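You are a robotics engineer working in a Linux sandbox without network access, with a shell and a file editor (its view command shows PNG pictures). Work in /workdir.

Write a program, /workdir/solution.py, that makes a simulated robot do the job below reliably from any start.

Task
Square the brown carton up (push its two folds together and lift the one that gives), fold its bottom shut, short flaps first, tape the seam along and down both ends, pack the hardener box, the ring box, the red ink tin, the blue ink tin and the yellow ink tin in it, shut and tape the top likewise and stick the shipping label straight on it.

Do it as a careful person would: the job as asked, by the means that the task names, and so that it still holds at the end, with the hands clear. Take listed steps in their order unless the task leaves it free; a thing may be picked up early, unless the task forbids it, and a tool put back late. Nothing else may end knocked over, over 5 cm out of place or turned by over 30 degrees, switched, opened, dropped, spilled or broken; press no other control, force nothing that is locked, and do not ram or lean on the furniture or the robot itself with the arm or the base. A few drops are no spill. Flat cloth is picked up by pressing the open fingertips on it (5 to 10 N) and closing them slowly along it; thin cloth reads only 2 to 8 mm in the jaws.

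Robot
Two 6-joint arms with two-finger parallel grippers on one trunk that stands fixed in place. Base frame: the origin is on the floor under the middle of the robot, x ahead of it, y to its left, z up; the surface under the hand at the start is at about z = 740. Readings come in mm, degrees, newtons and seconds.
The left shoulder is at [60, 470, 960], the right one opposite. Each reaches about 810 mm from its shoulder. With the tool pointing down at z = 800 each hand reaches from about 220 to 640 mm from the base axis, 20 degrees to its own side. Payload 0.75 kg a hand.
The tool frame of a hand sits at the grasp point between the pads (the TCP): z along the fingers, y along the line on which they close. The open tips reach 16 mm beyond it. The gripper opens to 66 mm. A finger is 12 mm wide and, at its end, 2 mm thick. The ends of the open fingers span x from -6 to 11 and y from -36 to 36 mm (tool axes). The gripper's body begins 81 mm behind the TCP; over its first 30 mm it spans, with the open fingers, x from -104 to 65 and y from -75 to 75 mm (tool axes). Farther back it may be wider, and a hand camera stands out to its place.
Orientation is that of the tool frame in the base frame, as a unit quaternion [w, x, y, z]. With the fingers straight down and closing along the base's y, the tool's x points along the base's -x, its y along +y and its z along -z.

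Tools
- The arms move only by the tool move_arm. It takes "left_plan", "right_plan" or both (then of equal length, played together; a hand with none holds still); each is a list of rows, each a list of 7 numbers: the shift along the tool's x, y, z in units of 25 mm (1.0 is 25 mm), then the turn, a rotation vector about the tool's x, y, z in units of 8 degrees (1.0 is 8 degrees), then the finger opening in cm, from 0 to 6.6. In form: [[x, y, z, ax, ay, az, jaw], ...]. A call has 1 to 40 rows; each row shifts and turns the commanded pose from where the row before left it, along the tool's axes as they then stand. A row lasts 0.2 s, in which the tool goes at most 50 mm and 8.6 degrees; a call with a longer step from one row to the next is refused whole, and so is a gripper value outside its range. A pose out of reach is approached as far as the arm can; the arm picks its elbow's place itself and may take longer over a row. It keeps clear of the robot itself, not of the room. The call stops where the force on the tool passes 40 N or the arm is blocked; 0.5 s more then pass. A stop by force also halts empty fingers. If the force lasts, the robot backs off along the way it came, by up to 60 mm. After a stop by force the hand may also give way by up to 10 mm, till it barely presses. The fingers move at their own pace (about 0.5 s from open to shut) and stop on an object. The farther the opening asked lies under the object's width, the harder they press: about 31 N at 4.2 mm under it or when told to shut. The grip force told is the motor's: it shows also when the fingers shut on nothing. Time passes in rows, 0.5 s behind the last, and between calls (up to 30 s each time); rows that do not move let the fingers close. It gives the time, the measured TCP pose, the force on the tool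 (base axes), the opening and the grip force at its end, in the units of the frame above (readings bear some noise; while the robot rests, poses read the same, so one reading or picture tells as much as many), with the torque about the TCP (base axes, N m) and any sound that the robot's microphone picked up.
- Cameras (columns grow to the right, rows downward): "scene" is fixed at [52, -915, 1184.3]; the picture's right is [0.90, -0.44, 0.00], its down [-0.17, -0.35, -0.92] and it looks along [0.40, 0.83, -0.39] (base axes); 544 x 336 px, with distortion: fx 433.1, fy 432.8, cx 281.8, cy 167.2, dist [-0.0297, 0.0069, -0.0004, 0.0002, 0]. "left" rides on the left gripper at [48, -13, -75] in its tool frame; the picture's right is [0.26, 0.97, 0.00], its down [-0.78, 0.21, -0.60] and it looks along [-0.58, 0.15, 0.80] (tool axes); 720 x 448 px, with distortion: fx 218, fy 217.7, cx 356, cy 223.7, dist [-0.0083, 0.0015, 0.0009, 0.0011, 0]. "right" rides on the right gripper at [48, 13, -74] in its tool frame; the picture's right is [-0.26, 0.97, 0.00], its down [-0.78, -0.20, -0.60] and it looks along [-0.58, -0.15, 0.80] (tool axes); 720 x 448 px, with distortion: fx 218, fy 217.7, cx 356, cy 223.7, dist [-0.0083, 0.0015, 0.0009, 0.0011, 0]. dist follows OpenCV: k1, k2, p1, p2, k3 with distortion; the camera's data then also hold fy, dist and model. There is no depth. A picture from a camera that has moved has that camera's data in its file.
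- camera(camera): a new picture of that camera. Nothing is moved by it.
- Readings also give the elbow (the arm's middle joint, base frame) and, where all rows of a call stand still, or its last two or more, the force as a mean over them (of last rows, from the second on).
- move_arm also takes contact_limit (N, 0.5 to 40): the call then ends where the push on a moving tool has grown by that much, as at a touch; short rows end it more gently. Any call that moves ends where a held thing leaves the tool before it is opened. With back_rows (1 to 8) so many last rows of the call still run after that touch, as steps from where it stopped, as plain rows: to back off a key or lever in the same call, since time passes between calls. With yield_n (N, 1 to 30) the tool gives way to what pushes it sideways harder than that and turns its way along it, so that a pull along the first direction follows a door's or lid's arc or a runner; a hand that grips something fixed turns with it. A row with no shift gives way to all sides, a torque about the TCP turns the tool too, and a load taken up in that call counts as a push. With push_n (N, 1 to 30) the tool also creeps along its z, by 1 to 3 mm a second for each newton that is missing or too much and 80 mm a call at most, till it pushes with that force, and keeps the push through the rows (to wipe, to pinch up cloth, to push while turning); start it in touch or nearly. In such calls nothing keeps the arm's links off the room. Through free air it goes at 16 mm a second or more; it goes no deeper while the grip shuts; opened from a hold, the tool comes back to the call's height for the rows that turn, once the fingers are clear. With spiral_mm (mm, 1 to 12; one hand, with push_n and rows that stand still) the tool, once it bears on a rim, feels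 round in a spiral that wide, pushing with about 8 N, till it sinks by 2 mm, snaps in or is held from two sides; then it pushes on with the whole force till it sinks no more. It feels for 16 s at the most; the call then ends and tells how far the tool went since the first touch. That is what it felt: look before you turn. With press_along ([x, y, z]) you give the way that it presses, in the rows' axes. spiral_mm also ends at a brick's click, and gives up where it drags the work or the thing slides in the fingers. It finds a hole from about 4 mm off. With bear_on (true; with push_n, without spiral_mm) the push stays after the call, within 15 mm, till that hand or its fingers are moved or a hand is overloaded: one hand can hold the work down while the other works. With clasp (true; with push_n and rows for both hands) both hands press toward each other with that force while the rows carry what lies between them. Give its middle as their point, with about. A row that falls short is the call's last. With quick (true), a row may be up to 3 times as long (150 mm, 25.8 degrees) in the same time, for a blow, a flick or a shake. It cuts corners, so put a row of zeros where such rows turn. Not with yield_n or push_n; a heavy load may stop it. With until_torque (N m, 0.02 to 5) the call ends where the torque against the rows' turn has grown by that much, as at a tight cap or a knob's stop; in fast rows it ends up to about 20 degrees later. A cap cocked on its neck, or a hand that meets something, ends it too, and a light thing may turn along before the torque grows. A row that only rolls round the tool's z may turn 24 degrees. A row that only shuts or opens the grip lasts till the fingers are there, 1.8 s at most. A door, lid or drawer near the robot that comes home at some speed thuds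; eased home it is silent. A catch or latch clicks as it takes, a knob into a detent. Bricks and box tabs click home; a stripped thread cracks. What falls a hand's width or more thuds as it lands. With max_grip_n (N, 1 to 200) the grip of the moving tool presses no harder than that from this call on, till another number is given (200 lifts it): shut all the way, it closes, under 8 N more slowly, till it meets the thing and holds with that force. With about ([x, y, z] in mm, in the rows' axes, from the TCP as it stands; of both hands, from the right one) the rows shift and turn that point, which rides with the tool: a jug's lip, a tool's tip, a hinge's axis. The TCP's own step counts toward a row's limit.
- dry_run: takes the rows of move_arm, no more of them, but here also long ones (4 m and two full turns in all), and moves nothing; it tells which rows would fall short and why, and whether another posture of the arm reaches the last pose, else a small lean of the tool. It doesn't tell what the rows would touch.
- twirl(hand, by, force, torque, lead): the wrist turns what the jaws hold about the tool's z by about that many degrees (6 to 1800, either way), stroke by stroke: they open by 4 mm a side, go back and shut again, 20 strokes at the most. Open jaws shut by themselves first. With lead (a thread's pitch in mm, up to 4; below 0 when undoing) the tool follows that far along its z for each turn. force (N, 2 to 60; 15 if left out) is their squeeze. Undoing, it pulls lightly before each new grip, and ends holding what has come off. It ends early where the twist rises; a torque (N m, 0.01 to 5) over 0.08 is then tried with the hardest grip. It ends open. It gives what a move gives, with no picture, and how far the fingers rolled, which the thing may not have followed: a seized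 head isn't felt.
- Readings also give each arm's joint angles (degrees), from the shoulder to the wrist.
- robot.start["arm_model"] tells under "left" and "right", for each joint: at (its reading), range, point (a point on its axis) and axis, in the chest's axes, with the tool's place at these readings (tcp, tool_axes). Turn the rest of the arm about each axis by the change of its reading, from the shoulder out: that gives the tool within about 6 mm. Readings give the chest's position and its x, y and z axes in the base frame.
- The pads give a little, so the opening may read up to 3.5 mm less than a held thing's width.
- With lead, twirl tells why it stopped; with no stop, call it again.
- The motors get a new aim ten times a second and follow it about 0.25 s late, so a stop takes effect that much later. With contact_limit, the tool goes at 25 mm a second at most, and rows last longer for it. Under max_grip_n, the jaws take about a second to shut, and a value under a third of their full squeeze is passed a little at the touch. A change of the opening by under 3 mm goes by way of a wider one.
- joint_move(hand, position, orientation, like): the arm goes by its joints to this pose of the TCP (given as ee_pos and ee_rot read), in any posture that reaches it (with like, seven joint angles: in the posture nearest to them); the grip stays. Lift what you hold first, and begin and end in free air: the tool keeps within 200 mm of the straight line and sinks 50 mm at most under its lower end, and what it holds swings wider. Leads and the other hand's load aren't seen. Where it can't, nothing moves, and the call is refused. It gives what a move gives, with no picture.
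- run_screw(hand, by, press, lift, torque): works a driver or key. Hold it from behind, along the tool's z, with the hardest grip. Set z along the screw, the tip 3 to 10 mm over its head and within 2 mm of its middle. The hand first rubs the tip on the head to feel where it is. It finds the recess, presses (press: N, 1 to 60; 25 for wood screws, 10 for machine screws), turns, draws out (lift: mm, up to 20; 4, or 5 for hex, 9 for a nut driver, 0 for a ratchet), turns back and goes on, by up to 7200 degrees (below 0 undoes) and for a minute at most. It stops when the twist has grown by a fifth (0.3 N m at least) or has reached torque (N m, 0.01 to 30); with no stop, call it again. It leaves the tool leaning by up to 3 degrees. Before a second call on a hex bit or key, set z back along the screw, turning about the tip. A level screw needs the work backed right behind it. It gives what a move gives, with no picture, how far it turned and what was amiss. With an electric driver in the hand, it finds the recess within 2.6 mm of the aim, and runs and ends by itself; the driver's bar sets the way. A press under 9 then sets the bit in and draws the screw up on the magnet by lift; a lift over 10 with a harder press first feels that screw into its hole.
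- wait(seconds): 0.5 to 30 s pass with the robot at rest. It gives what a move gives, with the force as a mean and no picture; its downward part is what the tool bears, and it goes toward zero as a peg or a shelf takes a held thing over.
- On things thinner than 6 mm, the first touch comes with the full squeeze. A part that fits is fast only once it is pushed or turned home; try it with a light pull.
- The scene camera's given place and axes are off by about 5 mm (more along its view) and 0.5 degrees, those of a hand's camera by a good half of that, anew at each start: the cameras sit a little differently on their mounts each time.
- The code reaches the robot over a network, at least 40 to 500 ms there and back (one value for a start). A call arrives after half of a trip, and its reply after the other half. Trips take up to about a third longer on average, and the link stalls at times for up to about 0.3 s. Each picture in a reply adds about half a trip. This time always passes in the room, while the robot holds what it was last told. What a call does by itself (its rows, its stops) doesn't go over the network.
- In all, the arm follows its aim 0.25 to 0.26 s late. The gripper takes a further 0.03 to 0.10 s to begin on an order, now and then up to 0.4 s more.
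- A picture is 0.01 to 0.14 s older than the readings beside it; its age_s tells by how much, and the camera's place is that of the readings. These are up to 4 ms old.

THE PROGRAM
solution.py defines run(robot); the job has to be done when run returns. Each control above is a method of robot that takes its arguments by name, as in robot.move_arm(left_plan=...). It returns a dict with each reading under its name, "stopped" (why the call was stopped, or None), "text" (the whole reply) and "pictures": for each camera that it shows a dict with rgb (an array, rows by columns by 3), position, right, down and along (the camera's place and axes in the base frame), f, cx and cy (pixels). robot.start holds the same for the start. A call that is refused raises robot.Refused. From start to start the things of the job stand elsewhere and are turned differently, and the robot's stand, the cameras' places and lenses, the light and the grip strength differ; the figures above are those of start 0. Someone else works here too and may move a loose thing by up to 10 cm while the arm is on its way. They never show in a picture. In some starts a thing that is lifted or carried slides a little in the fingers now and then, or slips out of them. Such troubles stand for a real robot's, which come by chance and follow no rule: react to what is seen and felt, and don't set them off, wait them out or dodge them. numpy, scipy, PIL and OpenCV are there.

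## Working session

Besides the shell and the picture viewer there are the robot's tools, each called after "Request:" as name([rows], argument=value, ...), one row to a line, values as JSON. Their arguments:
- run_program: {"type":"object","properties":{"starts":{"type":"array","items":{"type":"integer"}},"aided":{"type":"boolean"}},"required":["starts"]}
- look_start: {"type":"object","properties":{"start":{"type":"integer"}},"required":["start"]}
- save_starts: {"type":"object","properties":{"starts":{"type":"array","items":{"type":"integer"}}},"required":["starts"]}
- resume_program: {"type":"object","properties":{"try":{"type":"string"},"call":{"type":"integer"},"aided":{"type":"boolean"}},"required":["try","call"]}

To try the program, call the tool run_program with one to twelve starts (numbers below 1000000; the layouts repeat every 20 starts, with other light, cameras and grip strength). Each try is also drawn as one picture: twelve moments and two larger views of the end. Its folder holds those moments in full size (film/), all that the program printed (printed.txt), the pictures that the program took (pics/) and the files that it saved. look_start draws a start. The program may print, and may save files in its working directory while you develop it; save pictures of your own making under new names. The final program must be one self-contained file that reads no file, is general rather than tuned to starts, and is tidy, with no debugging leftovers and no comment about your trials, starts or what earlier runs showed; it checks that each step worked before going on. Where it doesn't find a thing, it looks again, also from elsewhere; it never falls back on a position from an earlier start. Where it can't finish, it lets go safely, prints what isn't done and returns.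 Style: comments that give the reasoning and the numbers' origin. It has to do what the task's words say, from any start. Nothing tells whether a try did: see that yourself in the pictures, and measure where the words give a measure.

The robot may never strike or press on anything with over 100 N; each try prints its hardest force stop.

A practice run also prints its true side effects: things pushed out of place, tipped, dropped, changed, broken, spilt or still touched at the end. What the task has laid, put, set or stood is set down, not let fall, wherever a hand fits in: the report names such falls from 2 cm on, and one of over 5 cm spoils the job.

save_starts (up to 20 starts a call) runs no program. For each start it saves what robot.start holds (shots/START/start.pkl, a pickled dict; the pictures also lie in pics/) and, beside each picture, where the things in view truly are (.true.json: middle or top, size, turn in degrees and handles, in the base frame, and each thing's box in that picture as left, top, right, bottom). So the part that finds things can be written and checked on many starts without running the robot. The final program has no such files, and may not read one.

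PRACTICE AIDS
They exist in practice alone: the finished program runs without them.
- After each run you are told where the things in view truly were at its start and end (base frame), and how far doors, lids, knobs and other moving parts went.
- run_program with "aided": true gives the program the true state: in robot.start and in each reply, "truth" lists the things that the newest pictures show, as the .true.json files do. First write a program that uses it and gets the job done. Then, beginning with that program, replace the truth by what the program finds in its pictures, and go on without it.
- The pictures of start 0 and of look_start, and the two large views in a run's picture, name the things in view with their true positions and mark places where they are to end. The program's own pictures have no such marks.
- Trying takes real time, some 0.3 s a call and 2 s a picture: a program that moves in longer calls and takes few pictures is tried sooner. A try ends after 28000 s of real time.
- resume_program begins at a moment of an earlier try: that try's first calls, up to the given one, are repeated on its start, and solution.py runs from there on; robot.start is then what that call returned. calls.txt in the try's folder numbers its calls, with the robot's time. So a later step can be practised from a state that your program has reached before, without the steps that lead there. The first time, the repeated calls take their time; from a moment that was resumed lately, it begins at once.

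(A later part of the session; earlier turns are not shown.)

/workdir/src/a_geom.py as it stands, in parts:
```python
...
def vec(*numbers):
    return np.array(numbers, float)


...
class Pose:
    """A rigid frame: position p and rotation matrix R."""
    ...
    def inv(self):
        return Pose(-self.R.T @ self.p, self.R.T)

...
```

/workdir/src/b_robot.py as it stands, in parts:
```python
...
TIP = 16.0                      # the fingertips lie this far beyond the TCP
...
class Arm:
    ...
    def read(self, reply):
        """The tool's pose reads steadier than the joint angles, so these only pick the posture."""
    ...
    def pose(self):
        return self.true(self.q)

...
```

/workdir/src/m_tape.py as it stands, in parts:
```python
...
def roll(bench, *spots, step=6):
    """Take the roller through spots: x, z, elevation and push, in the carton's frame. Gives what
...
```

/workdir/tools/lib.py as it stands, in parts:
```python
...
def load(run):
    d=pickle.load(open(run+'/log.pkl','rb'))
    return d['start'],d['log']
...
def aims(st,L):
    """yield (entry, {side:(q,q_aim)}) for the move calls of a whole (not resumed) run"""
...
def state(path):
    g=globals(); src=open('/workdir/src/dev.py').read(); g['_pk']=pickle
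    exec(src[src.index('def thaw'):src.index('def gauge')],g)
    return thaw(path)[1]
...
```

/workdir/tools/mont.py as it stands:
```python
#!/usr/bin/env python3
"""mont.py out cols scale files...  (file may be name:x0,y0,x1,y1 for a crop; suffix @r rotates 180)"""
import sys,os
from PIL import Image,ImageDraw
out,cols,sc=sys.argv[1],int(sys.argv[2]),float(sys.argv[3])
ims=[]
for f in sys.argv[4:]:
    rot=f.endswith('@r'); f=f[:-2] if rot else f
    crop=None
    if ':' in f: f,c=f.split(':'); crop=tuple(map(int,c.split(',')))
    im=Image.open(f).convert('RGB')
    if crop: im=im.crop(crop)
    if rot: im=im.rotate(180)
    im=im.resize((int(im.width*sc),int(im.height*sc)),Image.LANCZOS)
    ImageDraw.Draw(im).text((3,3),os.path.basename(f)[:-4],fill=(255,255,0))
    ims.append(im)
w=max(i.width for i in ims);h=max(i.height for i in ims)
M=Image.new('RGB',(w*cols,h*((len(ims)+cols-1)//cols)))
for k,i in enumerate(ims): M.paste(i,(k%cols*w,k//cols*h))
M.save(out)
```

```bash
cd /workdir; cat src/b_robot.py; cat tools/lib.py; cat tools/calls.py
```

```text
# ----------------------------------------------------------------------------------------------
# The arms
# ----------------------------------------------------------------------------------------------

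SIDES = ("left", "right")
OPEN = 66.0
TIP = 16.0                      # the fingertips lie this far beyond the TCP
HEEL, TOE = vec(-3.5, 0, TIP), vec(8, 0, TIP)       # their two corners

# A joint stops short of its command by its friction (degrees, from command minus reading in slow
# free moves); the two lifting joints also hang a little below it.
FRICTION = vec(0.22, 0.6, 0.52, 0.15, 0.12, 0.35)
DROOP = vec(0, -0.2, -0.1, 0, 0, 0)
# Degrees that a joint gives per N m (command minus reading against the force, pushing on things).
COMPLIANCE = vec(0.75, 0.28, 0.25, 0.55, 0.33, 3.0)


class Trouble(Exception):
    """A step could not be done."""


class Slipped(Trouble):
    """A thing has left the hand."""

    def __init__(self, thing):
        super().__init__(f"the {thing.name} slipped out of the hand")


def gravity_torques(side, q):
    """N m about each joint from the weight of three links of about 0.8 kg."""
    tool, points, joint_axes = chain(side, q)
    shoulder, elbow, wrist = points[1:4]
    middles = [(1, shoulder + 0.72 * (elbow - shoulder)), (2, elbow + 0.62 * (wrist - elbow)),
               (5, wrist + 0.5 * (tool.p - wrist))]
    torques = np.zeros(6)
    for last, middle in middles:
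        about = (np.cross((middle - points) / 1000, -8.0 * Z) * joint_axes).sum(1)
        torques[:last + 1] += about[:last + 1]
    return torques


def camera_pose(picture):
    return Pose(picture["position"], axes(picture["along"], picture["right"]))


class Arm:
    """One arm. `pose` and `goal` are where the tool truly is and is meant to be; `aim` is the
    pose that the robot has been commanded, which leads the goal by the friction and by `bias`."""

    def __init__(self, side, reply):
        self.side = side
        self.offsets = np.zeros(6)          # true joint angle minus reading
        self.sag = np.zeros(6)              # the same, per N m of the arm's weight
        self.base = Pose()                  # how the whole arm is off its given place
        self.bias = np.zeros(6)
        self.lead = np.zeros(6)
        self.touch_point = TIP * Z          # where the tool touches the work (tool frame)
        self.load, self.load_point = 0.0, np.zeros(3)
        self.held = None                    # balls round what the hand holds (tool frame)
        self.fixtures = ROBOT_BLOCKS        # what it must always keep clear of
        self.jaw = OPEN
        self.read(reply)
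        self.restart()
        self.eye = self.aim.inv() @ camera_pose(reply["pictures"][side])

    def read(self, reply):
        """The tool's pose reads steadier than the joint angles, so these only pick the posture."""
        s = self.side
        tool = Pose(reply[s + "_ee_pos"], Rotation.from_quat(np.roll(reply[s + "_ee_rot"], -1)).as_matrix())
        angles = np.delete(np.array(reply[s + "_joint angles"], float), 2)
        off = forward(s, angles)
        twist = np.r_[np.degrees(tool.p - off.p) / 1000, rotvec(tool.R @ off.R.T)]
        self.q = angles + np.linalg.pinv(jacobian(s, angles), 0.01) @ twist
        self.force = np.array(reply.get(s + "_mean force", reply[s + "_wrist_force"]), float)
        self.width = reply[s + "_width"]

    def restart(self):
        """After a stop the robot takes the measured pose as its command."""
        self.goal_q = self.q.copy()
        self.push = np.zeros(3)
        self.aim = forward(self.side, self.q)

    def error(self, q):
        return self.offsets + self.sag * gravity_torques(self.side, q)

    def true(self, q):
        return self.base @ forward(self.side, q + self.error(q))

    @property
    def pose(self):
        return self.true(self.q)

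    @property
    def goal(self):
        return self.true(self.goal_q)

    def joints_for(self, pose, near=None):
        """A pose that lies up to 10 mm out of reach is taken as nearly as can be."""
        pose = self.base.inv() @ pose
        out = to_wrist(self.side, pose)
        q = inverse(self.side, pose.moved(-np.clip(np.linalg.norm(out) + 2 - STRETCHED, 0, 12) * unit(out)), near)
        return q - self.error(q)

    def give(self, q, force, at):
        """How far the joints give when the tool's point `at` pushes with a force."""
        lever = forward(self.side, q).R @ at / 1000
        return COMPLIANCE * (jacobian(self.side, q).T @ np.r_[force, np.cross(lever, force)])

    def shortfall(self):
        """What the touch point lacks of its goal (mm), and the push that would make up for it."""
        lack = self.goal @ self.touch_point - self.pose @ self.touch_point
        here = forward(self.side, self.q) @ self.touch_point
        yields = np.column_stack([forward(self.side, self.q + self.give(self.q, force, self.touch_point))
                                  @ self.touch_point - here for force in (X, Y, Z)])
        # The added 1 mm/N keeps the push small along a stretched arm, which hardly yields.
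        return lack, np.linalg.solve(yields + np.eye(3), lack)

    def row_to(self, q, push):
        """The row that takes the command on to joint angles q, pushing with a force."""
        self.lead = np.clip(self.lead + 4 * (q - self.goal_q), -FRICTION, FRICTION)
        self.goal_q, self.push = q, push
        ahead = (self.lead + DROOP + self.bias + self.give(q, push, self.touch_point)
                 + self.give(q, self.load * Z, self.load_point))
        step = self.aim.inv() @ forward(self.side, q + ahead)
        step = Pose().toward(step, 1 / max(1, np.linalg.norm(step.p) / 49, np.linalg.norm(rotvec(step.R)) / 8.5))
        self.aim = self.aim @ step
        return [*map(float, step.p / 25), *map(float, rotvec(step.R) / 8), self.jaw / 10]


class Press(Pose):
    """A goal at which the tool also pushes with a force (N, base axes)."""

    def __init__(self, pose, force):
        super().__init__(pose.p, pose.R)
        self.force = np.array(force, float)


class Swing:
    """A goal that is reached by turning the joints evenly, not along a straight line."""

    def __init__(self, pose, near=None):
        self.pose, self.near = pose, near


class Rig:
    def __init__(self, robot):
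        self.robot = robot
        self.arms = {side: Arm(side, robot.start) for side in SIDES}
        self.left, self.right = self.arms["left"], self.arms["right"]
        self.mounts = {camera: Pose() for camera in (*SIDES, "scene")}      # true pose in the told one
        self.white = {camera: np.full(3, 200.0) for camera in self.mounts}  # the table's colour
        self.heard = ""

    def leg(self, arm, q, goal, count):
        """Joint angles of `count` rows from q to a goal."""
        parts = np.arange(1, count + 1) / count
        if isinstance(goal, Swing):
            goal = arm.joints_for(goal.pose, goal.near)
        if not isinstance(goal, Pose):
            return [q + part * (goal - q) for part in parts]
        start, track = arm.true(q), []
        for part in parts:
            q = q + wrap(arm.joints_for(start.toward(goal, part), q) - q)
            # A joint that would go a little past its range waits at its end.
            within = np.clip(q, JOINT_MIN + 2, JOINT_MAX - 2)
            track.append(within if np.abs(within - q).max() < 15 else q)
        return track

    def move(self, left=None, right=None, step=36.0, turn=6.5, **options):
        """Take one or both hands through their goals together, by at most `step` mm and `turn`
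        degrees a row (the rest up to the robot's 50 mm and 8.6 degrees is for the friction lead).
        Gives the reason if the robot stopped on the way."""
        ways = {self.arms[s]: w if isinstance(w, list) else [w]
                for s, w in zip(SIDES, (left, right)) if w is not None}
        tracks = {arm: [(arm.goal_q, arm.push)] for arm in ways}
        for k in range(max(map(len, ways.values()))):
            goals = {arm: way[min(k, len(way) - 1)] for arm, way in ways.items()}
            pushes = {arm: getattr(goal, "force", np.zeros(3)) for arm, goal in goals.items()}
            count = int(1 + max(np.linalg.norm(pushes[arm] - tracks[arm][-1][1]) for arm in ways) // 5)
            while True:
                legs = {arm: self.leg(arm, tracks[arm][-1][0], goals[arm], count) for arm in ways}
                excess = 0.0
                for arm, leg in legs.items():
                    poses = [forward(arm.side, q) for q in [tracks[arm][-1][0]] + leg]
                    for a, b in zip(poses, poses[1:]):
                        excess = max(excess, np.linalg.norm(b.p - a.p) / step,
                                     np.linalg.norm(rotvec(a.R.T @ b.R)) / turn)
                if excess <= 1.02:
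                    break
                count = max(count + 1, int(count * excess))
            for arm, leg in legs.items():
                tracks[arm] += zip(leg, np.linspace(tracks[arm][-1][1], pushes[arm], count + 1)[1:])
        for arm, track in tracks.items():
            worst = min((q for q, _ in track[1:]), key=joint_margin)
            if joint_margin(worst) < 0.5:
                raise Trouble(f"the {arm.side} arm does not reach that far")
        first = 1
        while first < len(track):
            stopped = self.send({arm: track[first:first + 40] for arm, track in tracks.items()}, options)
            if not stopped:
                first += 40
            elif "left the tool" in stopped and all(arm.held is None for arm in tracks):
                # The robot also stops when a flap gives way between the jaws.
                first += int(re.search(r"row (\d+)", stopped)[1])
            else:
                return stopped
        return None

    def work(self, limit=8.0, within=5.0, step=10.0, **ways):
        """Like move, against work that resists: the arms yield by up to 7 mm a newton, so after
        each goal they push harder, by `limit` N at most, toward what they lack of it."""
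        extra = {side: np.zeros(3) for side in ways}
        for goals in zip(*ways.values()):
            for _ in range(3):
                self.move(step=step, **{side: Press(goal, getattr(goal, "force", 0) + extra[side])
                                        for side, goal in zip(ways, goals)})
                worst = 0.0
                for side in ways:
                    lack, push = self.arms[side].shortfall()
                    worst = max(worst, np.linalg.norm(lack))
                    extra[side] += 0.9 * push
                    extra[side] /= max(1, np.linalg.norm(extra[side]) / limit)
                note("work", (worst, *extra.values()))
                if worst < within:
                    break
        return worst

    def send(self, tracks, options):
        before = {arm: (arm.aim, arm.goal_q, arm.push) for arm in tracks}
        plans = {arm.side + "_plan": [arm.row_to(*row) for row in track] for arm, track in tracks.items()}
        try:
            reply = self.robot.move_arm(**plans, **options)
        except self.robot.Refused as refusal:
            for arm in tracks:
                arm.aim, arm.goal_q, arm.push = before[arm]
            raise Trouble(f"a move was refused ({refusal})")
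        for arm in self.arms.values():
            arm.read(reply)
        self.heard += str(reply.get("heard", ""))
        stopped = reply["stopped"] or ("out of reach" if "out of reach" in reply["text"] else None)
        if stopped:
            for arm in self.arms.values():
                arm.restart()
        return stopped

    def by_joints(self, arm, q):
        aim = forward(arm.side, q)
        try:
            arm.read(self.robot.joint_move(hand=arm.side, position=aim.p.tolist(), like=np.insert(q, 2, 0).tolist(),
                                           orientation=np.roll(Rotation.from_matrix(aim.R).as_quat(), 1).tolist()))
        except self.robot.Refused as refusal:
            raise Trouble(f"a move was refused ({refusal})")
        arm.aim, arm.goal_q = aim, q

    def stay(self, arm, rows=1, **options):
        return self.send({arm: [(arm.goal_q, arm.push)] * rows}, options)

    def settle(self, *arms, within=2.0, tries=2):
        """In free air: make up for what the joints still lack of their goal."""
        for _ in range(tries):
            off = [arm for arm in arms if np.linalg.norm(arm.pose.p - arm.goal.p) > within
                   or np.abs(arm.q - arm.goal_q).max() > 0.4 * within]
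            if not off:
                return
            tracks = {}
            for arm in off:
                lack = arm.goal_q - arm.q
                arm.bias += 0.6 * np.clip(lack, -4, 4)
                tracks[arm] = [(arm.q + lack / 2, arm.push), (arm.goal_q, arm.push)]
                arm.goal_q = arm.q
            self.send(tracks, {})

    def grip(self, arm, opening, **options):
        arm.jaw = opening
        self.stay(arm, **options)
        return arm.width

    def look(self, camera):
        return View(self, camera, self.robot.camera(camera=camera)["pictures"][camera])
import pickle,sys,glob,json,os
for _f in sorted(glob.glob('/workdir/src/[a-y]_*.py')): exec(compile(open(_f).read(),_f,'exec'))
np.set_printoptions(precision=1,suppress=True,linewidth=200)
def load(run):
    d=pickle.load(open(run+'/log.pkl','rb'))
    return d['start'],d['log']
def pic(run,e):
    (c,p),=e['reply']['pictures'].items()
    return c,dict(p,rgb=cv2.imread(run+'/'+p['file'])[:,:,::-1])
def aims(st,L):
    """yield (entry, {side:(q,q_aim)}) for the move calls of a whole (not resumed) run"""
    A={s:forward(s,np.delete(st[s+'_joint angles'],2)) for s in SIDES}
    for e in L:
        if e['call']!='move_arm': continue
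        r=e['reply'];o={}
        for s in SIDES:
            q=np.delete(r[s+'_joint angles'],2)
            for row in e['kw'].get(s+'_plan',[]): A[s]=A[s]@Pose(vec(*row[:3])*25,from_rotvec(vec(*row[3:6])*8))
            if r['stopped']: A[s]=forward(s,q)
            o[s]=(q,inverse(s,A[s],q))
        yield e,o
def survey_dir(s): return f'/workdir/runs/{40+s//10:03d}_start{s}'
def all_truth(st,L):
    T={}
    for r in [st]+[e['reply'] for e in L]:
        for t in r.get('truth',[]): T[(t['name'],tuple(t['centre'])) if t['name']=='ink tin' else t['name']]=t
    return T
class _Still:
    def __init__(self,st): self.start=st
def views_of(run,rig=None,want=None):
    st,L=load(run); rig=rig or Rig(_Still(st)); out=[]
    for a in rig.arms.values(): a.read(st)
    for e in L:
        if e['call']=='camera':
            if want is None or e['n'] in want:
                c,p=pic(run,e); v=View(rig,c,p); v.n=e['n']; v.truth=e['reply'].get('truth'); out.append(v)
        elif 'left_joint angles' in e['reply']:
            for a in rig.arms.values(): a.read(e['reply']); a.jaw=a.width
    return rig,out,all_truth(st,L)
def grid(ims,cols):
    h=max(i.shape[0] for i in ims); w=max(i.shape[1] for i in ims); M=np.zeros((h*-(-len(ims)//cols),w*cols,3),np.uint8)
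    for k,i in enumerate(ims): M[k//cols*h:k//cols*h+i.shape[0],k%cols*w:k%cols*w+i.shape[1]]=i if i.ndim==3 else i[...,None]
    return M
def show(ims,cols,sc=1,name='/workdir/tmp/m.png'):
    cv2.imwrite(name,cv2.resize(grid(ims,cols),None,fx=sc,fy=sc,interpolation=cv2.INTER_AREA)[:,:,::-1])
def calibrated(s):
    rig,V,T=views_of(survey_dir(s)); d=pickle.load(open(f'/workdir/tmp/cal{s}.pkl','rb')); rig.white=d['white']
    for k,a in rig.arms.items(): a.offsets,a.sag,b=d['cal'][k]; a.base=Pose(*b)
    for k,m in d['mounts'].items(): rig.mounts[k]=Pose(*m)
    for v in V: v.place()
    return rig,V,T,d['flat']
def drawn(v,parts,blocks=(),reach=4,crop=None,z=2):
    im=cv2.resize(v.rgb,None,fx=z,fy=z,interpolation=cv2.INTER_CUBIC); allp=[]
    for paint,solids in parts:
        o=Outline(v,solids,paint,reach,blocks); at=v.project(o.points(np.vstack(solids)))
        for a,e,op,f in zip(at,o.edge,o.open,o.found):
            if op: cv2.circle(im,tuple(np.int32(np.round((a+.5)*z-.5))),1,(0,255,0) if f and np.linalg.norm(a-e)<2 else (255,0,255),-1); allp.append(a)
    if crop:
        c=np.mean(allp,0) if allp else vec(360,224); x=int(np.clip(c[0]-crop/2,0,v.width-crop)*z); y=int(np.clip(c[1]-crop/2,0,v.height-crop)*z)
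        im=im[y:y+int(crop*z),x:x+int(crop*z)]
    return im
def state(path):
    g=globals(); src=open('/workdir/src/dev.py').read(); g['_pk']=pickle
    exec(src[src.index('def thaw'):src.index('def gauge')],g)
    return thaw(path)[1]
def seen(ck,run,want):
    D=state(ck); rig,V,T=views_of('/workdir/runs/'+run,D['rig'],want); return D,D['bench'],V
def unrolled(v,c):
    s,y=np.meshgrid(np.arange(-215,215.),np.arange(83,-84.,-1)); over=np.maximum(np.abs(s)-HALF_LENGTH,0)
    P=c.pose@np.stack([np.clip(s,-HALF_LENGTH,HALF_LENGTH),y,HALF_HEIGHT-over],-1); N=np.where(over[...,None]>0,np.sign(s)[...,None]*X,Z)@c.pose.R.T
    im=sample(v.rgb,v.project(P))*(((v.pose.p-P)*N).sum(-1)>0)[...,None]; im=np.uint8(255*(im/255)**0.7)
    im[83,::4]=im[59,::8]=im[107,::8]=255
    for k in (-164,-114,114,164): im[::4,215+k]=255
    return im
exec(open('/workdir/tools/lib.py').read())
run,side=sys.argv[1:3]; st,L=load('/workdir/runs/'+run)
for rg in sys.argv[3:]:
    a,b=map(int,rg.split('-'))
    for e in L:
        r=e['reply']
        if a<=e['n']<=b and side+'_joint angles' in r:
            q=np.delete(r[side+'_joint angles'],2); P=forward(side,q)
            print(e['n'],len(e['kw'].get(side+'_plan',[])),P.p.round(),P.R[:,2].round(2).tolist(),q.round(),'w',r[side+'_width'],'F',np.round(r[side+'_wrist_force']),(r['stopped'] or '')[:20])
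```

```bash
cd /workdir; python3 tools/mont.py tmp/m.png 2 1 runs/090_start63/c027_left.png runs/090_start63/c036_left.png runs/090_start63/c038_left.png runs/090_start63/c044_left.png; sed -n 26,36p runs/090_start63/calls.txt | cut -c1-200
```

```text
26 64.9 s move_arm
27 65.0 s camera
28 66.6 s move_arm
29 68.0 s move_arm
30 69.1 s move_arm
31 70.2 s move_arm
32 73.0 s move_arm
33 74.3 s move_arm
34 75.5 s move_arm
35 76.5 s move_arm
36 76.7 s camera
```

View /workdir/tmp/m.png

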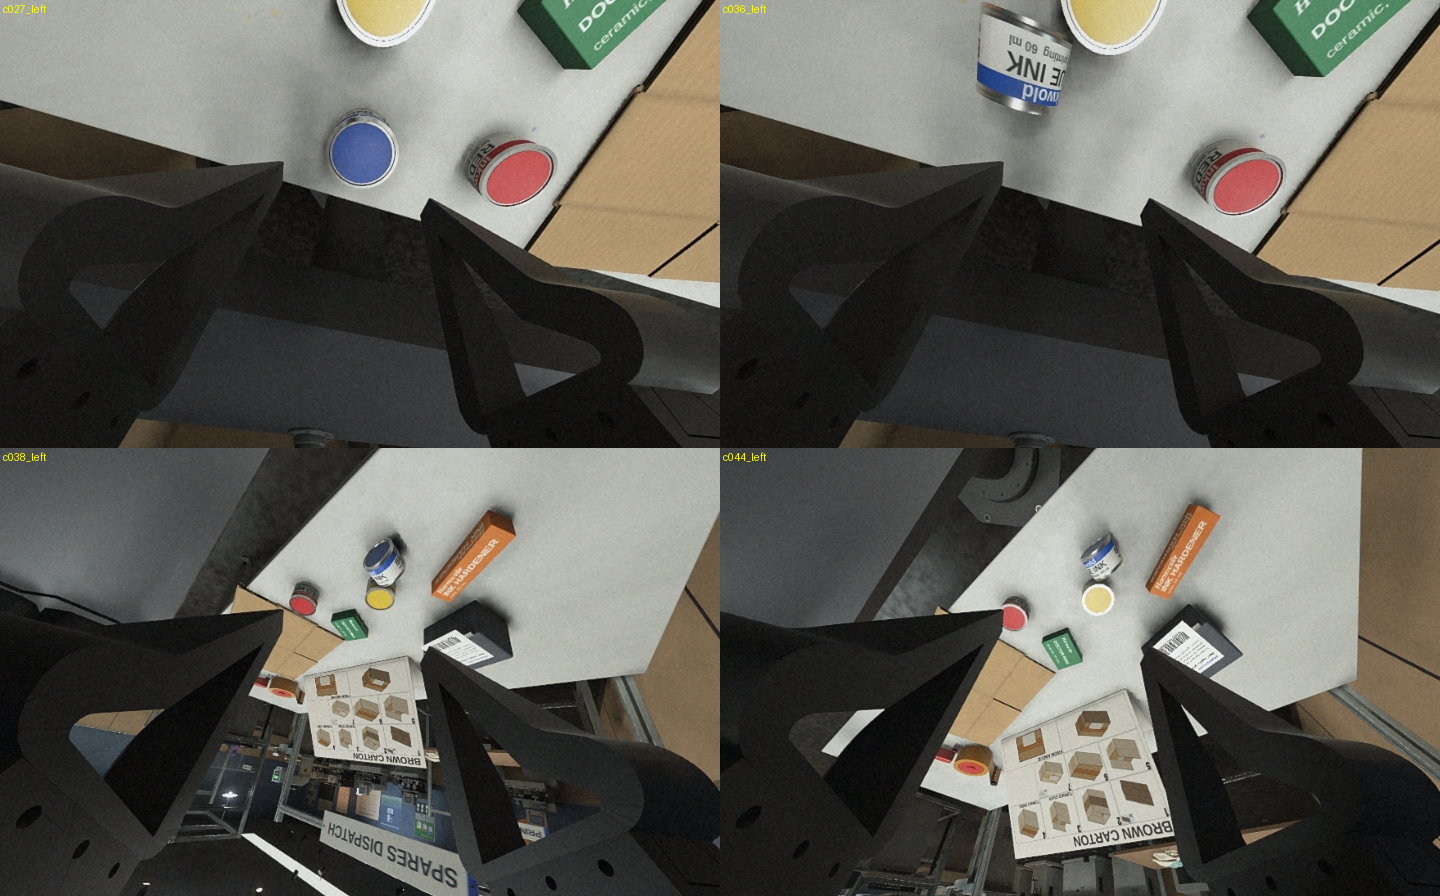

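```bash
cd /workdir; ls runs/090_start63/ | grep -v '^c[0-9]' | tr '\n' ' '; cat > tmp/pk.py <<'E'
exec(open('/workdir/tools/lib.py').read())
D=state('090_start63/ck_survey.pkl'); rig=D['rig']; b=D['bench']; a=rig.left
st,L=load('/workdir/runs/090_start63')
print([ (i.name,i.pose.p) for i in b.items]); print(a.offsets,a.sag,a.base.p)
tin=vec(311,72,780)
for e,o in aims(st,L):
    if 25<=e['n']<=34:
        a.read(e['reply']); P=a.pose
        print(e['n'],P.p,'tip',P@(TIP*Z),'tin in tool',P.inv()@tin,'aim-q',(o['left'][1]-a.q).round(2).tolist(), 'F',a.force)
E
python3 tmp/pk.py; cat src/dev.py | head -142
```

```text
calls.txt ck_survey.pkl dev.txt film film.png log.pkl pics printed.txt solution.py [('ring box', array([448., -28., 740.])), ('red ink tin', array([332.9, -41. , 740. ])), ('blue ink tin', array([311.9,  74.8, 740. ])), ('yellow ink tin', array([397.4,  92.2, 740. ])), ('hardener box', array([423.3, 222.9, 740. ]))]
[-0.2 -0.3 -0.1 -0.9  1.5  3.5] [ 0.  -0.   0.   0.1 -0.   0. ] [ 2.3  2.1 -2.6]
26 [313.   78.6 860.7] tip [313.1  79.1 844.7] tin in tool [-3.   8.7 80.5] aim-q [-0.36, 0.48, -0.45, 0.52, -0.11, -0.73] F [-3.5  3.4  1.2]
28 [311.8  74.5 811.7] tip [311.8  74.5 795.7] tin in tool [-0.9  2.5 31.7] aim-q [0.12, 0.16, 0.97, 0.48, -0.43, -0.73] F [ 0.  -0.4  2. ]
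29 [308.6  69.7 795.4] tip [308.7  69.5 779.4] tin in tool [ 2.3 -2.5 15.3] aim-q [-0.38, 2.06, 1.04, 0.27, -1.53, -0.45] F [-5.   3.7 22.4]
30 [313.2  79.9 769.6] tip [313.2  79.9 753.6] tin in tool [ -2.2   7.8 -10.4] aim-q [-0.06, 0.49, 0.26, 0.29, 0.32, -0.35] F [ 0.7 -0.5  1.3]
31 [311.3  75.9 773.8] tip [311.3  75.9 757.8] tin in tool [-0.4  3.9 -6.2] aim-q [0.24, -1.12, -0.33, 0.31, 0.37, -0.1] F [ 0.6  0.4 -2.6]
32 [311.9  73.8 776. ] tip [311.9  73.8 760. ] tin in tool [-0.9  1.8 -4. ] aim-q [0.14, -1.08, 0.13, 0.36, 0.03, -0.24] F [ 0.6 -0.2 -2.4]
33 [311.2  74.8 776.4] tip [311.2  74.9 760.4] tin in tool [-0.2  2.8 -3.6] aim-q [0.09, -1.03, 0.14, 0.49, -0.37, -0.37] F [ 0.7  0.4 -2.2]
34 [313.5  79.6 853.6] tip [313.5  80.2 837.6] tin in tool [-3.  10.1 73.3] aim-q [-0.23, -1.12, -0.4, 0.1, 0.29, 0.15] F [-0.1  0.6 -2.2]


import pickle as _pk, time as _tm
class Logged:
    """Development wrapper: logs every call."""
    def __init__(self, robot, base=0):
        self._r=robot; self.start=robot.start; self.Refused=robot.Refused; self.n=base; self.log=[]; self.truth={}
        self._take(robot.start); self.last=robot.start; self.t0=_tm.time(); self.time=robot.start.get('time',0)
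    def _take(self,r):
        if r.get('pictures'): self.fresh=r.get('truth',[])
        for t in r.get('truth',[]):
            self.truth[t['name']]=dict(t,n=self.n) if r.get('pictures') or t['name'] not in self.truth else self.truth[t['name']]
    def __getattr__(self,name):
        f=getattr(self._r,name)
        def call(**kw):
            self.n+=1
            r=f(**kw); self._take(r); self.last=r; self.time=r.get('time',self.time)
            e={k:v for k,v in r.items() if k!='pictures'}
            e['pictures']={}
            for c,p in r.get('pictures',{}).items():
                fn=f'c{self.n:03d}_{c}.png'
                if not MOCK: cv2.imwrite(fn,p['rgb'][:,:,::-1])
                e['pictures'][c]={**{k:v for k,v in p.items() if k!='rgb'},'file':fn}
            self.log.append(dict(n=self.n,call=name,kw=kw,reply=e,wall=_tm.time()-self.t0))
            for ln in r.get('text','').split('\n'):
                if 'out of reach' in ln: say(ln[:200])
            if r.get('stopped'): say('stopped:',r['stopped'])
            if r.get('heard'): say('heard',r['heard'])
            return r
        return call
    def dump(self):
        _pk.dump(dict(start={k:v for k,v in self.start.items()},log=self.log),open('log.pkl','wb'))
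np.set_printoptions(precision=1,suppress=True,linewidth=200)
DEV={}; MOCK=False; RESUME=None
def say(*a):
    r=DEV['rig'].robot; ln=' '.join([f'[{r.n} {r.time:.0f}s]',*[('%.2f'%x if isinstance(x,float) else str(x)) for x in a]])
    if MOCK: print(ln)
    else: open('dev.txt','a').write(ln+'\n')
def note(what,vals):
    say(' .',what,*[f'P{v.p.round()}z{v.R[:,2].round(2).tolist()}y{v.yaw:.0f}' if isinstance(v,Pose) else v.round() if isinstance(v,np.ndarray) and v.size>3 else v for v in vals if isinstance(v,(Pose,np.ndarray,float,int,str))])
def checkpoint(name):
    rig,bench=DEV['rig'],DEV['bench']; r=rig.robot
    if r.truth and r.log and r.log[-1]['call']!='move_arm': rig.stay(rig.left)
    memo={}
    def enc(o):
        if isinstance(o,(View,Logged)): return None
        if isinstance(o,dict): return {k:enc(v) for k,v in o.items()}
        if isinstance(o,(list,tuple)): return type(o)(enc(v) for v in o)
        if type(o).__name__ in globals() and hasattr(o,'__dict__'):
            if id(o) not in memo: memo[id(o)]=m={'__class__':type(o).__name__}; m.update(enc(o.__dict__))
            return memo[id(o)]
        return o
    _pk.dump(dict(n=r.n,truth=r.truth,dev=enc(DEV)),open(f'ck_{name}.pkl','wb'))
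    say(f'CHECKPOINT {name} wall={_tm.time()-r.t0:.0f}')
def thaw(path):
    d=_pk.load(open('/workdir/runs/'+path,'rb')); memo={}
    def dec(o):
        if isinstance(o,dict) and '__class__' in o:
            if id(o) not in memo:
                memo[id(o)]=x=object.__new__(globals()[o['__class__']]); x.__dict__.update({k:dec(v) for k,v in o.items() if k!='__class__'})
            return memo[id(o)]
        if isinstance(o,dict): return {k:dec(v) for k,v in o.items()}
        if isinstance(o,(list,tuple)): return type(o)(dec(v) for v in o)
        return o
    return d,dec(d['dev'])
def gauge():
    T=DEV['rig'].robot.truth
    if 'brown carton back wall' in T:
        t=T['brown carton']; b=T['brown carton back wall']
        DEV['G']=DEV['bench'].carton.pose@Pose([1.3,0,0])@on_table(*t['centre'][:2],atan2(b['pivot'][1]-t['centre'][1],b['pivot'][0]-t['centre'][0])).inv()
def tell(tag='',cam=None):
    if MOCK: return
    rig=DEV['rig']; r=rig.robot
    for c in (cam or '').split() if r.truth else (): rig.look(c)
    T=r.truth; s=tag+':'
    for a in rig.arms.values(): s+=f' {a.side[0].upper()} err{a.pose.p-a.goal.p} F{a.force.round()} w{a.width:.0f}'
    def now(n):
        n='brown carton '+n
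        return ('%.0f'%T[n]['now']+('' if r.n-T[n].get('n',0)<4 else '?')) if n in T else '-'
    if 'G' in DEV and 'brown carton left wall' in T:
        a,b=[DEV['G']@vec(*T[f'brown carton {k} wall']['centre']) for k in SIDES]
        s+=f" | C{((a+b)/2).round()} y{atan2(*(b-a)[1::-1]):.1f}"
        s+=' W '+now('left wall')+'/'+now('right wall')+' B '+' '.join(now(k+' bottom flap') for k in ('left','right','front','back'))+' T '+' '.join(now(k+' top flap') for k in ('left','right','front','back'))
    say(s)
def run(robot):
    if RESUME:
        d,dev=thaw(RESUME); DEV.update(dev); rig=DEV['rig']; rig.robot=Logged(robot,d['n']); rig.robot.truth={**d['truth'],**rig.robot.truth}
    else:
        DEV['rig']=rig=Rig(Logged(robot)); DEV['bench']=Bench(rig)
    b=DEV['bench']; fresh=Bench(rig)
    for t,f in zip([b.gun,b.feeder,b.leaflet,*b.items],[fresh.gun,fresh.feeder,fresh.leaflet,*fresh.items]): vars(t).update({k:v for k,v in vars(f).items() if k!='pose'})
    b.gun.__class__=TapeGun
    for k,v in vars(fresh).items(): vars(b).setdefault(k,v)
    try: main(DEV['bench'])
    except Exception:
        import traceback; tb='\n'.join(l for l in traceback.format_exc().split('\n') if not l.startswith('    '))[-600:]; MOCK or print(tb); say(tb)
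    finally: rig.robot.dump()
def gshow(tag,cams='scene'):
    tell(tag,cams)
    if MOCK: return
    rig=DEV['rig']; b=DEV['bench']; g=rig.robot.truth.get('red tape gun'); P=(rig.right.pose@b.gun_grip.inv()).moved(b.gun_shift)
    say('      roller',b.carton.pose.inv()@(P@ROLLER),'gun err',g and P.inv()@(DEV['G']@vec(*g['centre']))-vec(-141.5,47,29),[t for t in rig.robot.fresh if 'tape' in t['name'] and 'gun' not in t['name']] or '')
def ishow(item=None):
    if MOCK: return
    r=DEV['rig'].robot; b=DEV['bench']; T=r.truth
    if 'G' not in DEV: return
    a,c=[DEV['G']@vec(*T[f'brown carton {k} wall']['centre']) for k in SIDES]; C=Pose((a+c)/2,rot_z(wrap(atan2(*(c-a)[1::-1]),180)))
    seen={}
    for e in r.log[-3:]:
        for t in e['reply'].get('truth',[]) if e['reply']['pictures'] else []:
            if 'centre' not in t: continue
            p=C.inv()@(DEV['G']@vec(*t['centre']))
            if 'carton' not in t['name'] and abs(p[0])<130 and abs(p[1])<100: seen[tuple(p.round())]=f"{t['name'][:4]}{p.round()}t{t.get('tilt')}"
    say('   true',*seen.values())
def lshow(tag,cams='left right scene'):
    tell(tag,cams)
    if MOCK or 'G' not in DEV: return
    rig=DEV['rig']; b=DEV['bench']; g=rig.robot.truth.get('shipping label'); p=DEV['G']@vec(*g['centre'])
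    say('      label',rig.robot.n-g['n'],'in carton',b.carton.pose.inv()@p,'in tool',rig.left.pose.inv()@p,{k:v for k,v in g.items() if k not in('name','n','centre')})
def trace():
    import traceback; tb=traceback.format_exc(); say('TROUBLE line ',' '.join(re.findall(r'in (\w+)\n',tb)),tb.strip().split('\n')[-1])
NAMES='survey clear square stood short long taped upright flared packed short2 long2 taped2 label pressed tidy'.split()
def steps(bench,first='survey',last='tidy'):
    for k in range(NAMES.index(first),NAMES.index(last)+1):
        if not done(bench,STEPS[k][1]): print('NOT DONE',NAMES[k]); return
        if k==0: gauge()
        checkpoint(NAMES[k])
    print('done')
def cshow(tag,want=None,cam='scene'):
    """true pose of the carton against a wanted one"""
    if MOCK: return
    rig=DEV['rig']; rig.look(cam); T={t['name']:t for t in rig.robot.fresh}
    P={k[13:]:DEV['G']@vec(*t['centre']) for k,t in T.items() if k.startswith('brown carton') and 'centre' in t}
    s=tag
    for a in rig.arms.values(): s+=f' {a.side[0].upper()} err{a.pose.p-a.goal.p} rot{rotvec(a.goal.R.T@a.pose.R).round()} F{a.force.round()}'
    for w in ('right','back','left','front'):
        if w+' top flap' in P and w+' bottom flap' in P:
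            d=P[w+' bottom flap']-P[w+' top flap']; s+=f' axis el {atan2(d[2],np.hypot(*d[:2])):.0f}'; break
    if want: s+=f' (want {np.degrees(np.arcsin(want.pose.R[2,2])):.0f})'+''.join(f' {w[0]}{(want.pose.inv()@P[w+" wall"]).round()}' for w in ('left','right','back') if w+' wall' in P)
    say(s,'W',*[T[k]['now'] for k in ('brown carton right wall',) if k in T])
```

```bash
cd /workdir; cat > tmp/pk2.py <<'E'
exec(open('/workdir/tools/lib.py').read())
rows=[]
for run in sorted(glob.glob('/workdir/runs/08[89]_*')+glob.glob('/workdir/runs/090_*')):
    st,L=load(run)
    for k,e in enumerate(L):
        if e['kw'].get('max_grip_n')==20 and 'left_plan' in e['kw']:
            j=k-1
            while len(L[j]['kw'].get('left_plan',[]))==2: j-=1
            P=lambda e:Pose(e['reply']['left_ee_pos'],Rotation.from_quat(np.roll(e['reply']['left_ee_rot'],-1)).as_matrix())
            if 'left_ee_pos' not in L[j-1]['reply']: continue
            G=P(L[k-1]).inv()
            rows.append((run[-11:],e['n'],e['reply']['left_width'],k-1-j,(G@P(L[j-1])).p,(G@P(L[j])).p,L[j]['reply']['left_wrist_force'][2],len(L[j-1]['kw']['left_plan'])))
print(len(rows))
A=np.array([[r[2],r[3],*r[4],*r[5],r[6],r[7]] for r in rows]); t=A[A[:,0]>45]
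print('tins',len(t),'settles',np.bincount(t[:,1].astype(int)),'above y sd',t[:,3].std(),'down sd',t[:,5:8].std(0),'mean',t[:,5:8].mean(0))
for r in sorted(rows,key=lambda r:-abs(r[5][1]))[:10]: print(r)
for r in sorted(rows,key=lambda r:-r[6])[:8]: print(r)
E
python3 tmp/pk2.py
```

```text
314
tins 254 settles [144  72  38] above y sd 1.5463432218472675 down sd [1.1 1.  1.2] mean [-0.   0.1 -0.5]
('090_start63', 32, 0.0, 2, array([  0.5,   2.5, -37.9]), array([ -2.4,   6.9, -21.5]), 22.4, 3)
('090_start70', 339, 54.7, 1, array([-15. ,  -0.1, -29.4]), array([ 0.5, -4. ,  1.2]), 1.3, 3)
('088_start41', 338, 54.7, 1, array([-12.1,   4.4, -27.4]), array([2.7, 4. , 0.8]), 1.6, 2)
('088_start48', 351, 54.8, 1, array([-11.9,  -3.9, -26.2]), array([ 0.4, -3.7,  0.3]), 1.6, 2)
('090_start70', 52, 35.0, 2, array([ -1. ,   0.4, -30.9]), array([-1.3, -3.7,  1.9]), 1.0, 2)
('088_start46', 363, 49.6, 2, array([-12.4,  -0. , -26.5]), array([ 4.9, -3.6,  2.4]), 2.2, 2)
('088_start44', 345, 54.8, 2, array([-17.9,   1.3, -27.7]), array([-4.9, -3.2,  2.4]), 2.7, 2)
('089_start59', 540, 49.9, 2, array([-13.9,   2.7, -31.6]), array([-1.2,  3.2, -1.6]), 1.9, 3)
('089_start74', 368, 50.0, 1, array([-11.9,  -2.2, -27.8]), array([ 3. , -3. ,  0.5]), 0.4, 2)
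('090_start68', 409, 50.1, 1, array([-13. ,   1. , -29.6]), array([ 1.8,  2.8, -0.4]), 2.0, 3)
('090_start63', 32, 0.0, 2, array([  0.5,   2.5, -37.9]), array([ -2.4,   6.9, -21.5]), 22.4, 3)
('090_start65', 372, 0.0, 1, array([ -8.6,  -0.6, -31.1]), array([ 0. , -2.2, -2.8]), 3.4, 3)
('088_start42', 47, 50.0, 0, array([  1.9,   0.5, -31.2]), array([0., 0., 0.]), 3.1, 3)
('090_start66', 351, 54.9, 2, array([-12.5,  -1.5, -28.1]), array([ 0.1, -1.4,  1.5]), 3.0, 2)
('090_start79', 335, 54.5, 2, array([-13.7,  -1.9, -30.1]), array([ 0.1, -0. , -1. ]), 2.9, 2)
('089_start58', 421, 35.0, 0, array([ -4.1,   0.1, -31.5]), array([0., 0., 0.]), 2.8, 2)
('089_start60', 487, 35.0, 2, array([ -6.1,  -3.7, -31.3]), array([-0.9, -0.7, -0.3]), 2.8, 2)
('088_start44', 345, 54.8, 2, array([-17.9,   1.3, -27.7]), array([-4.9, -3.2,  2.4]), 2.7, 2)
```

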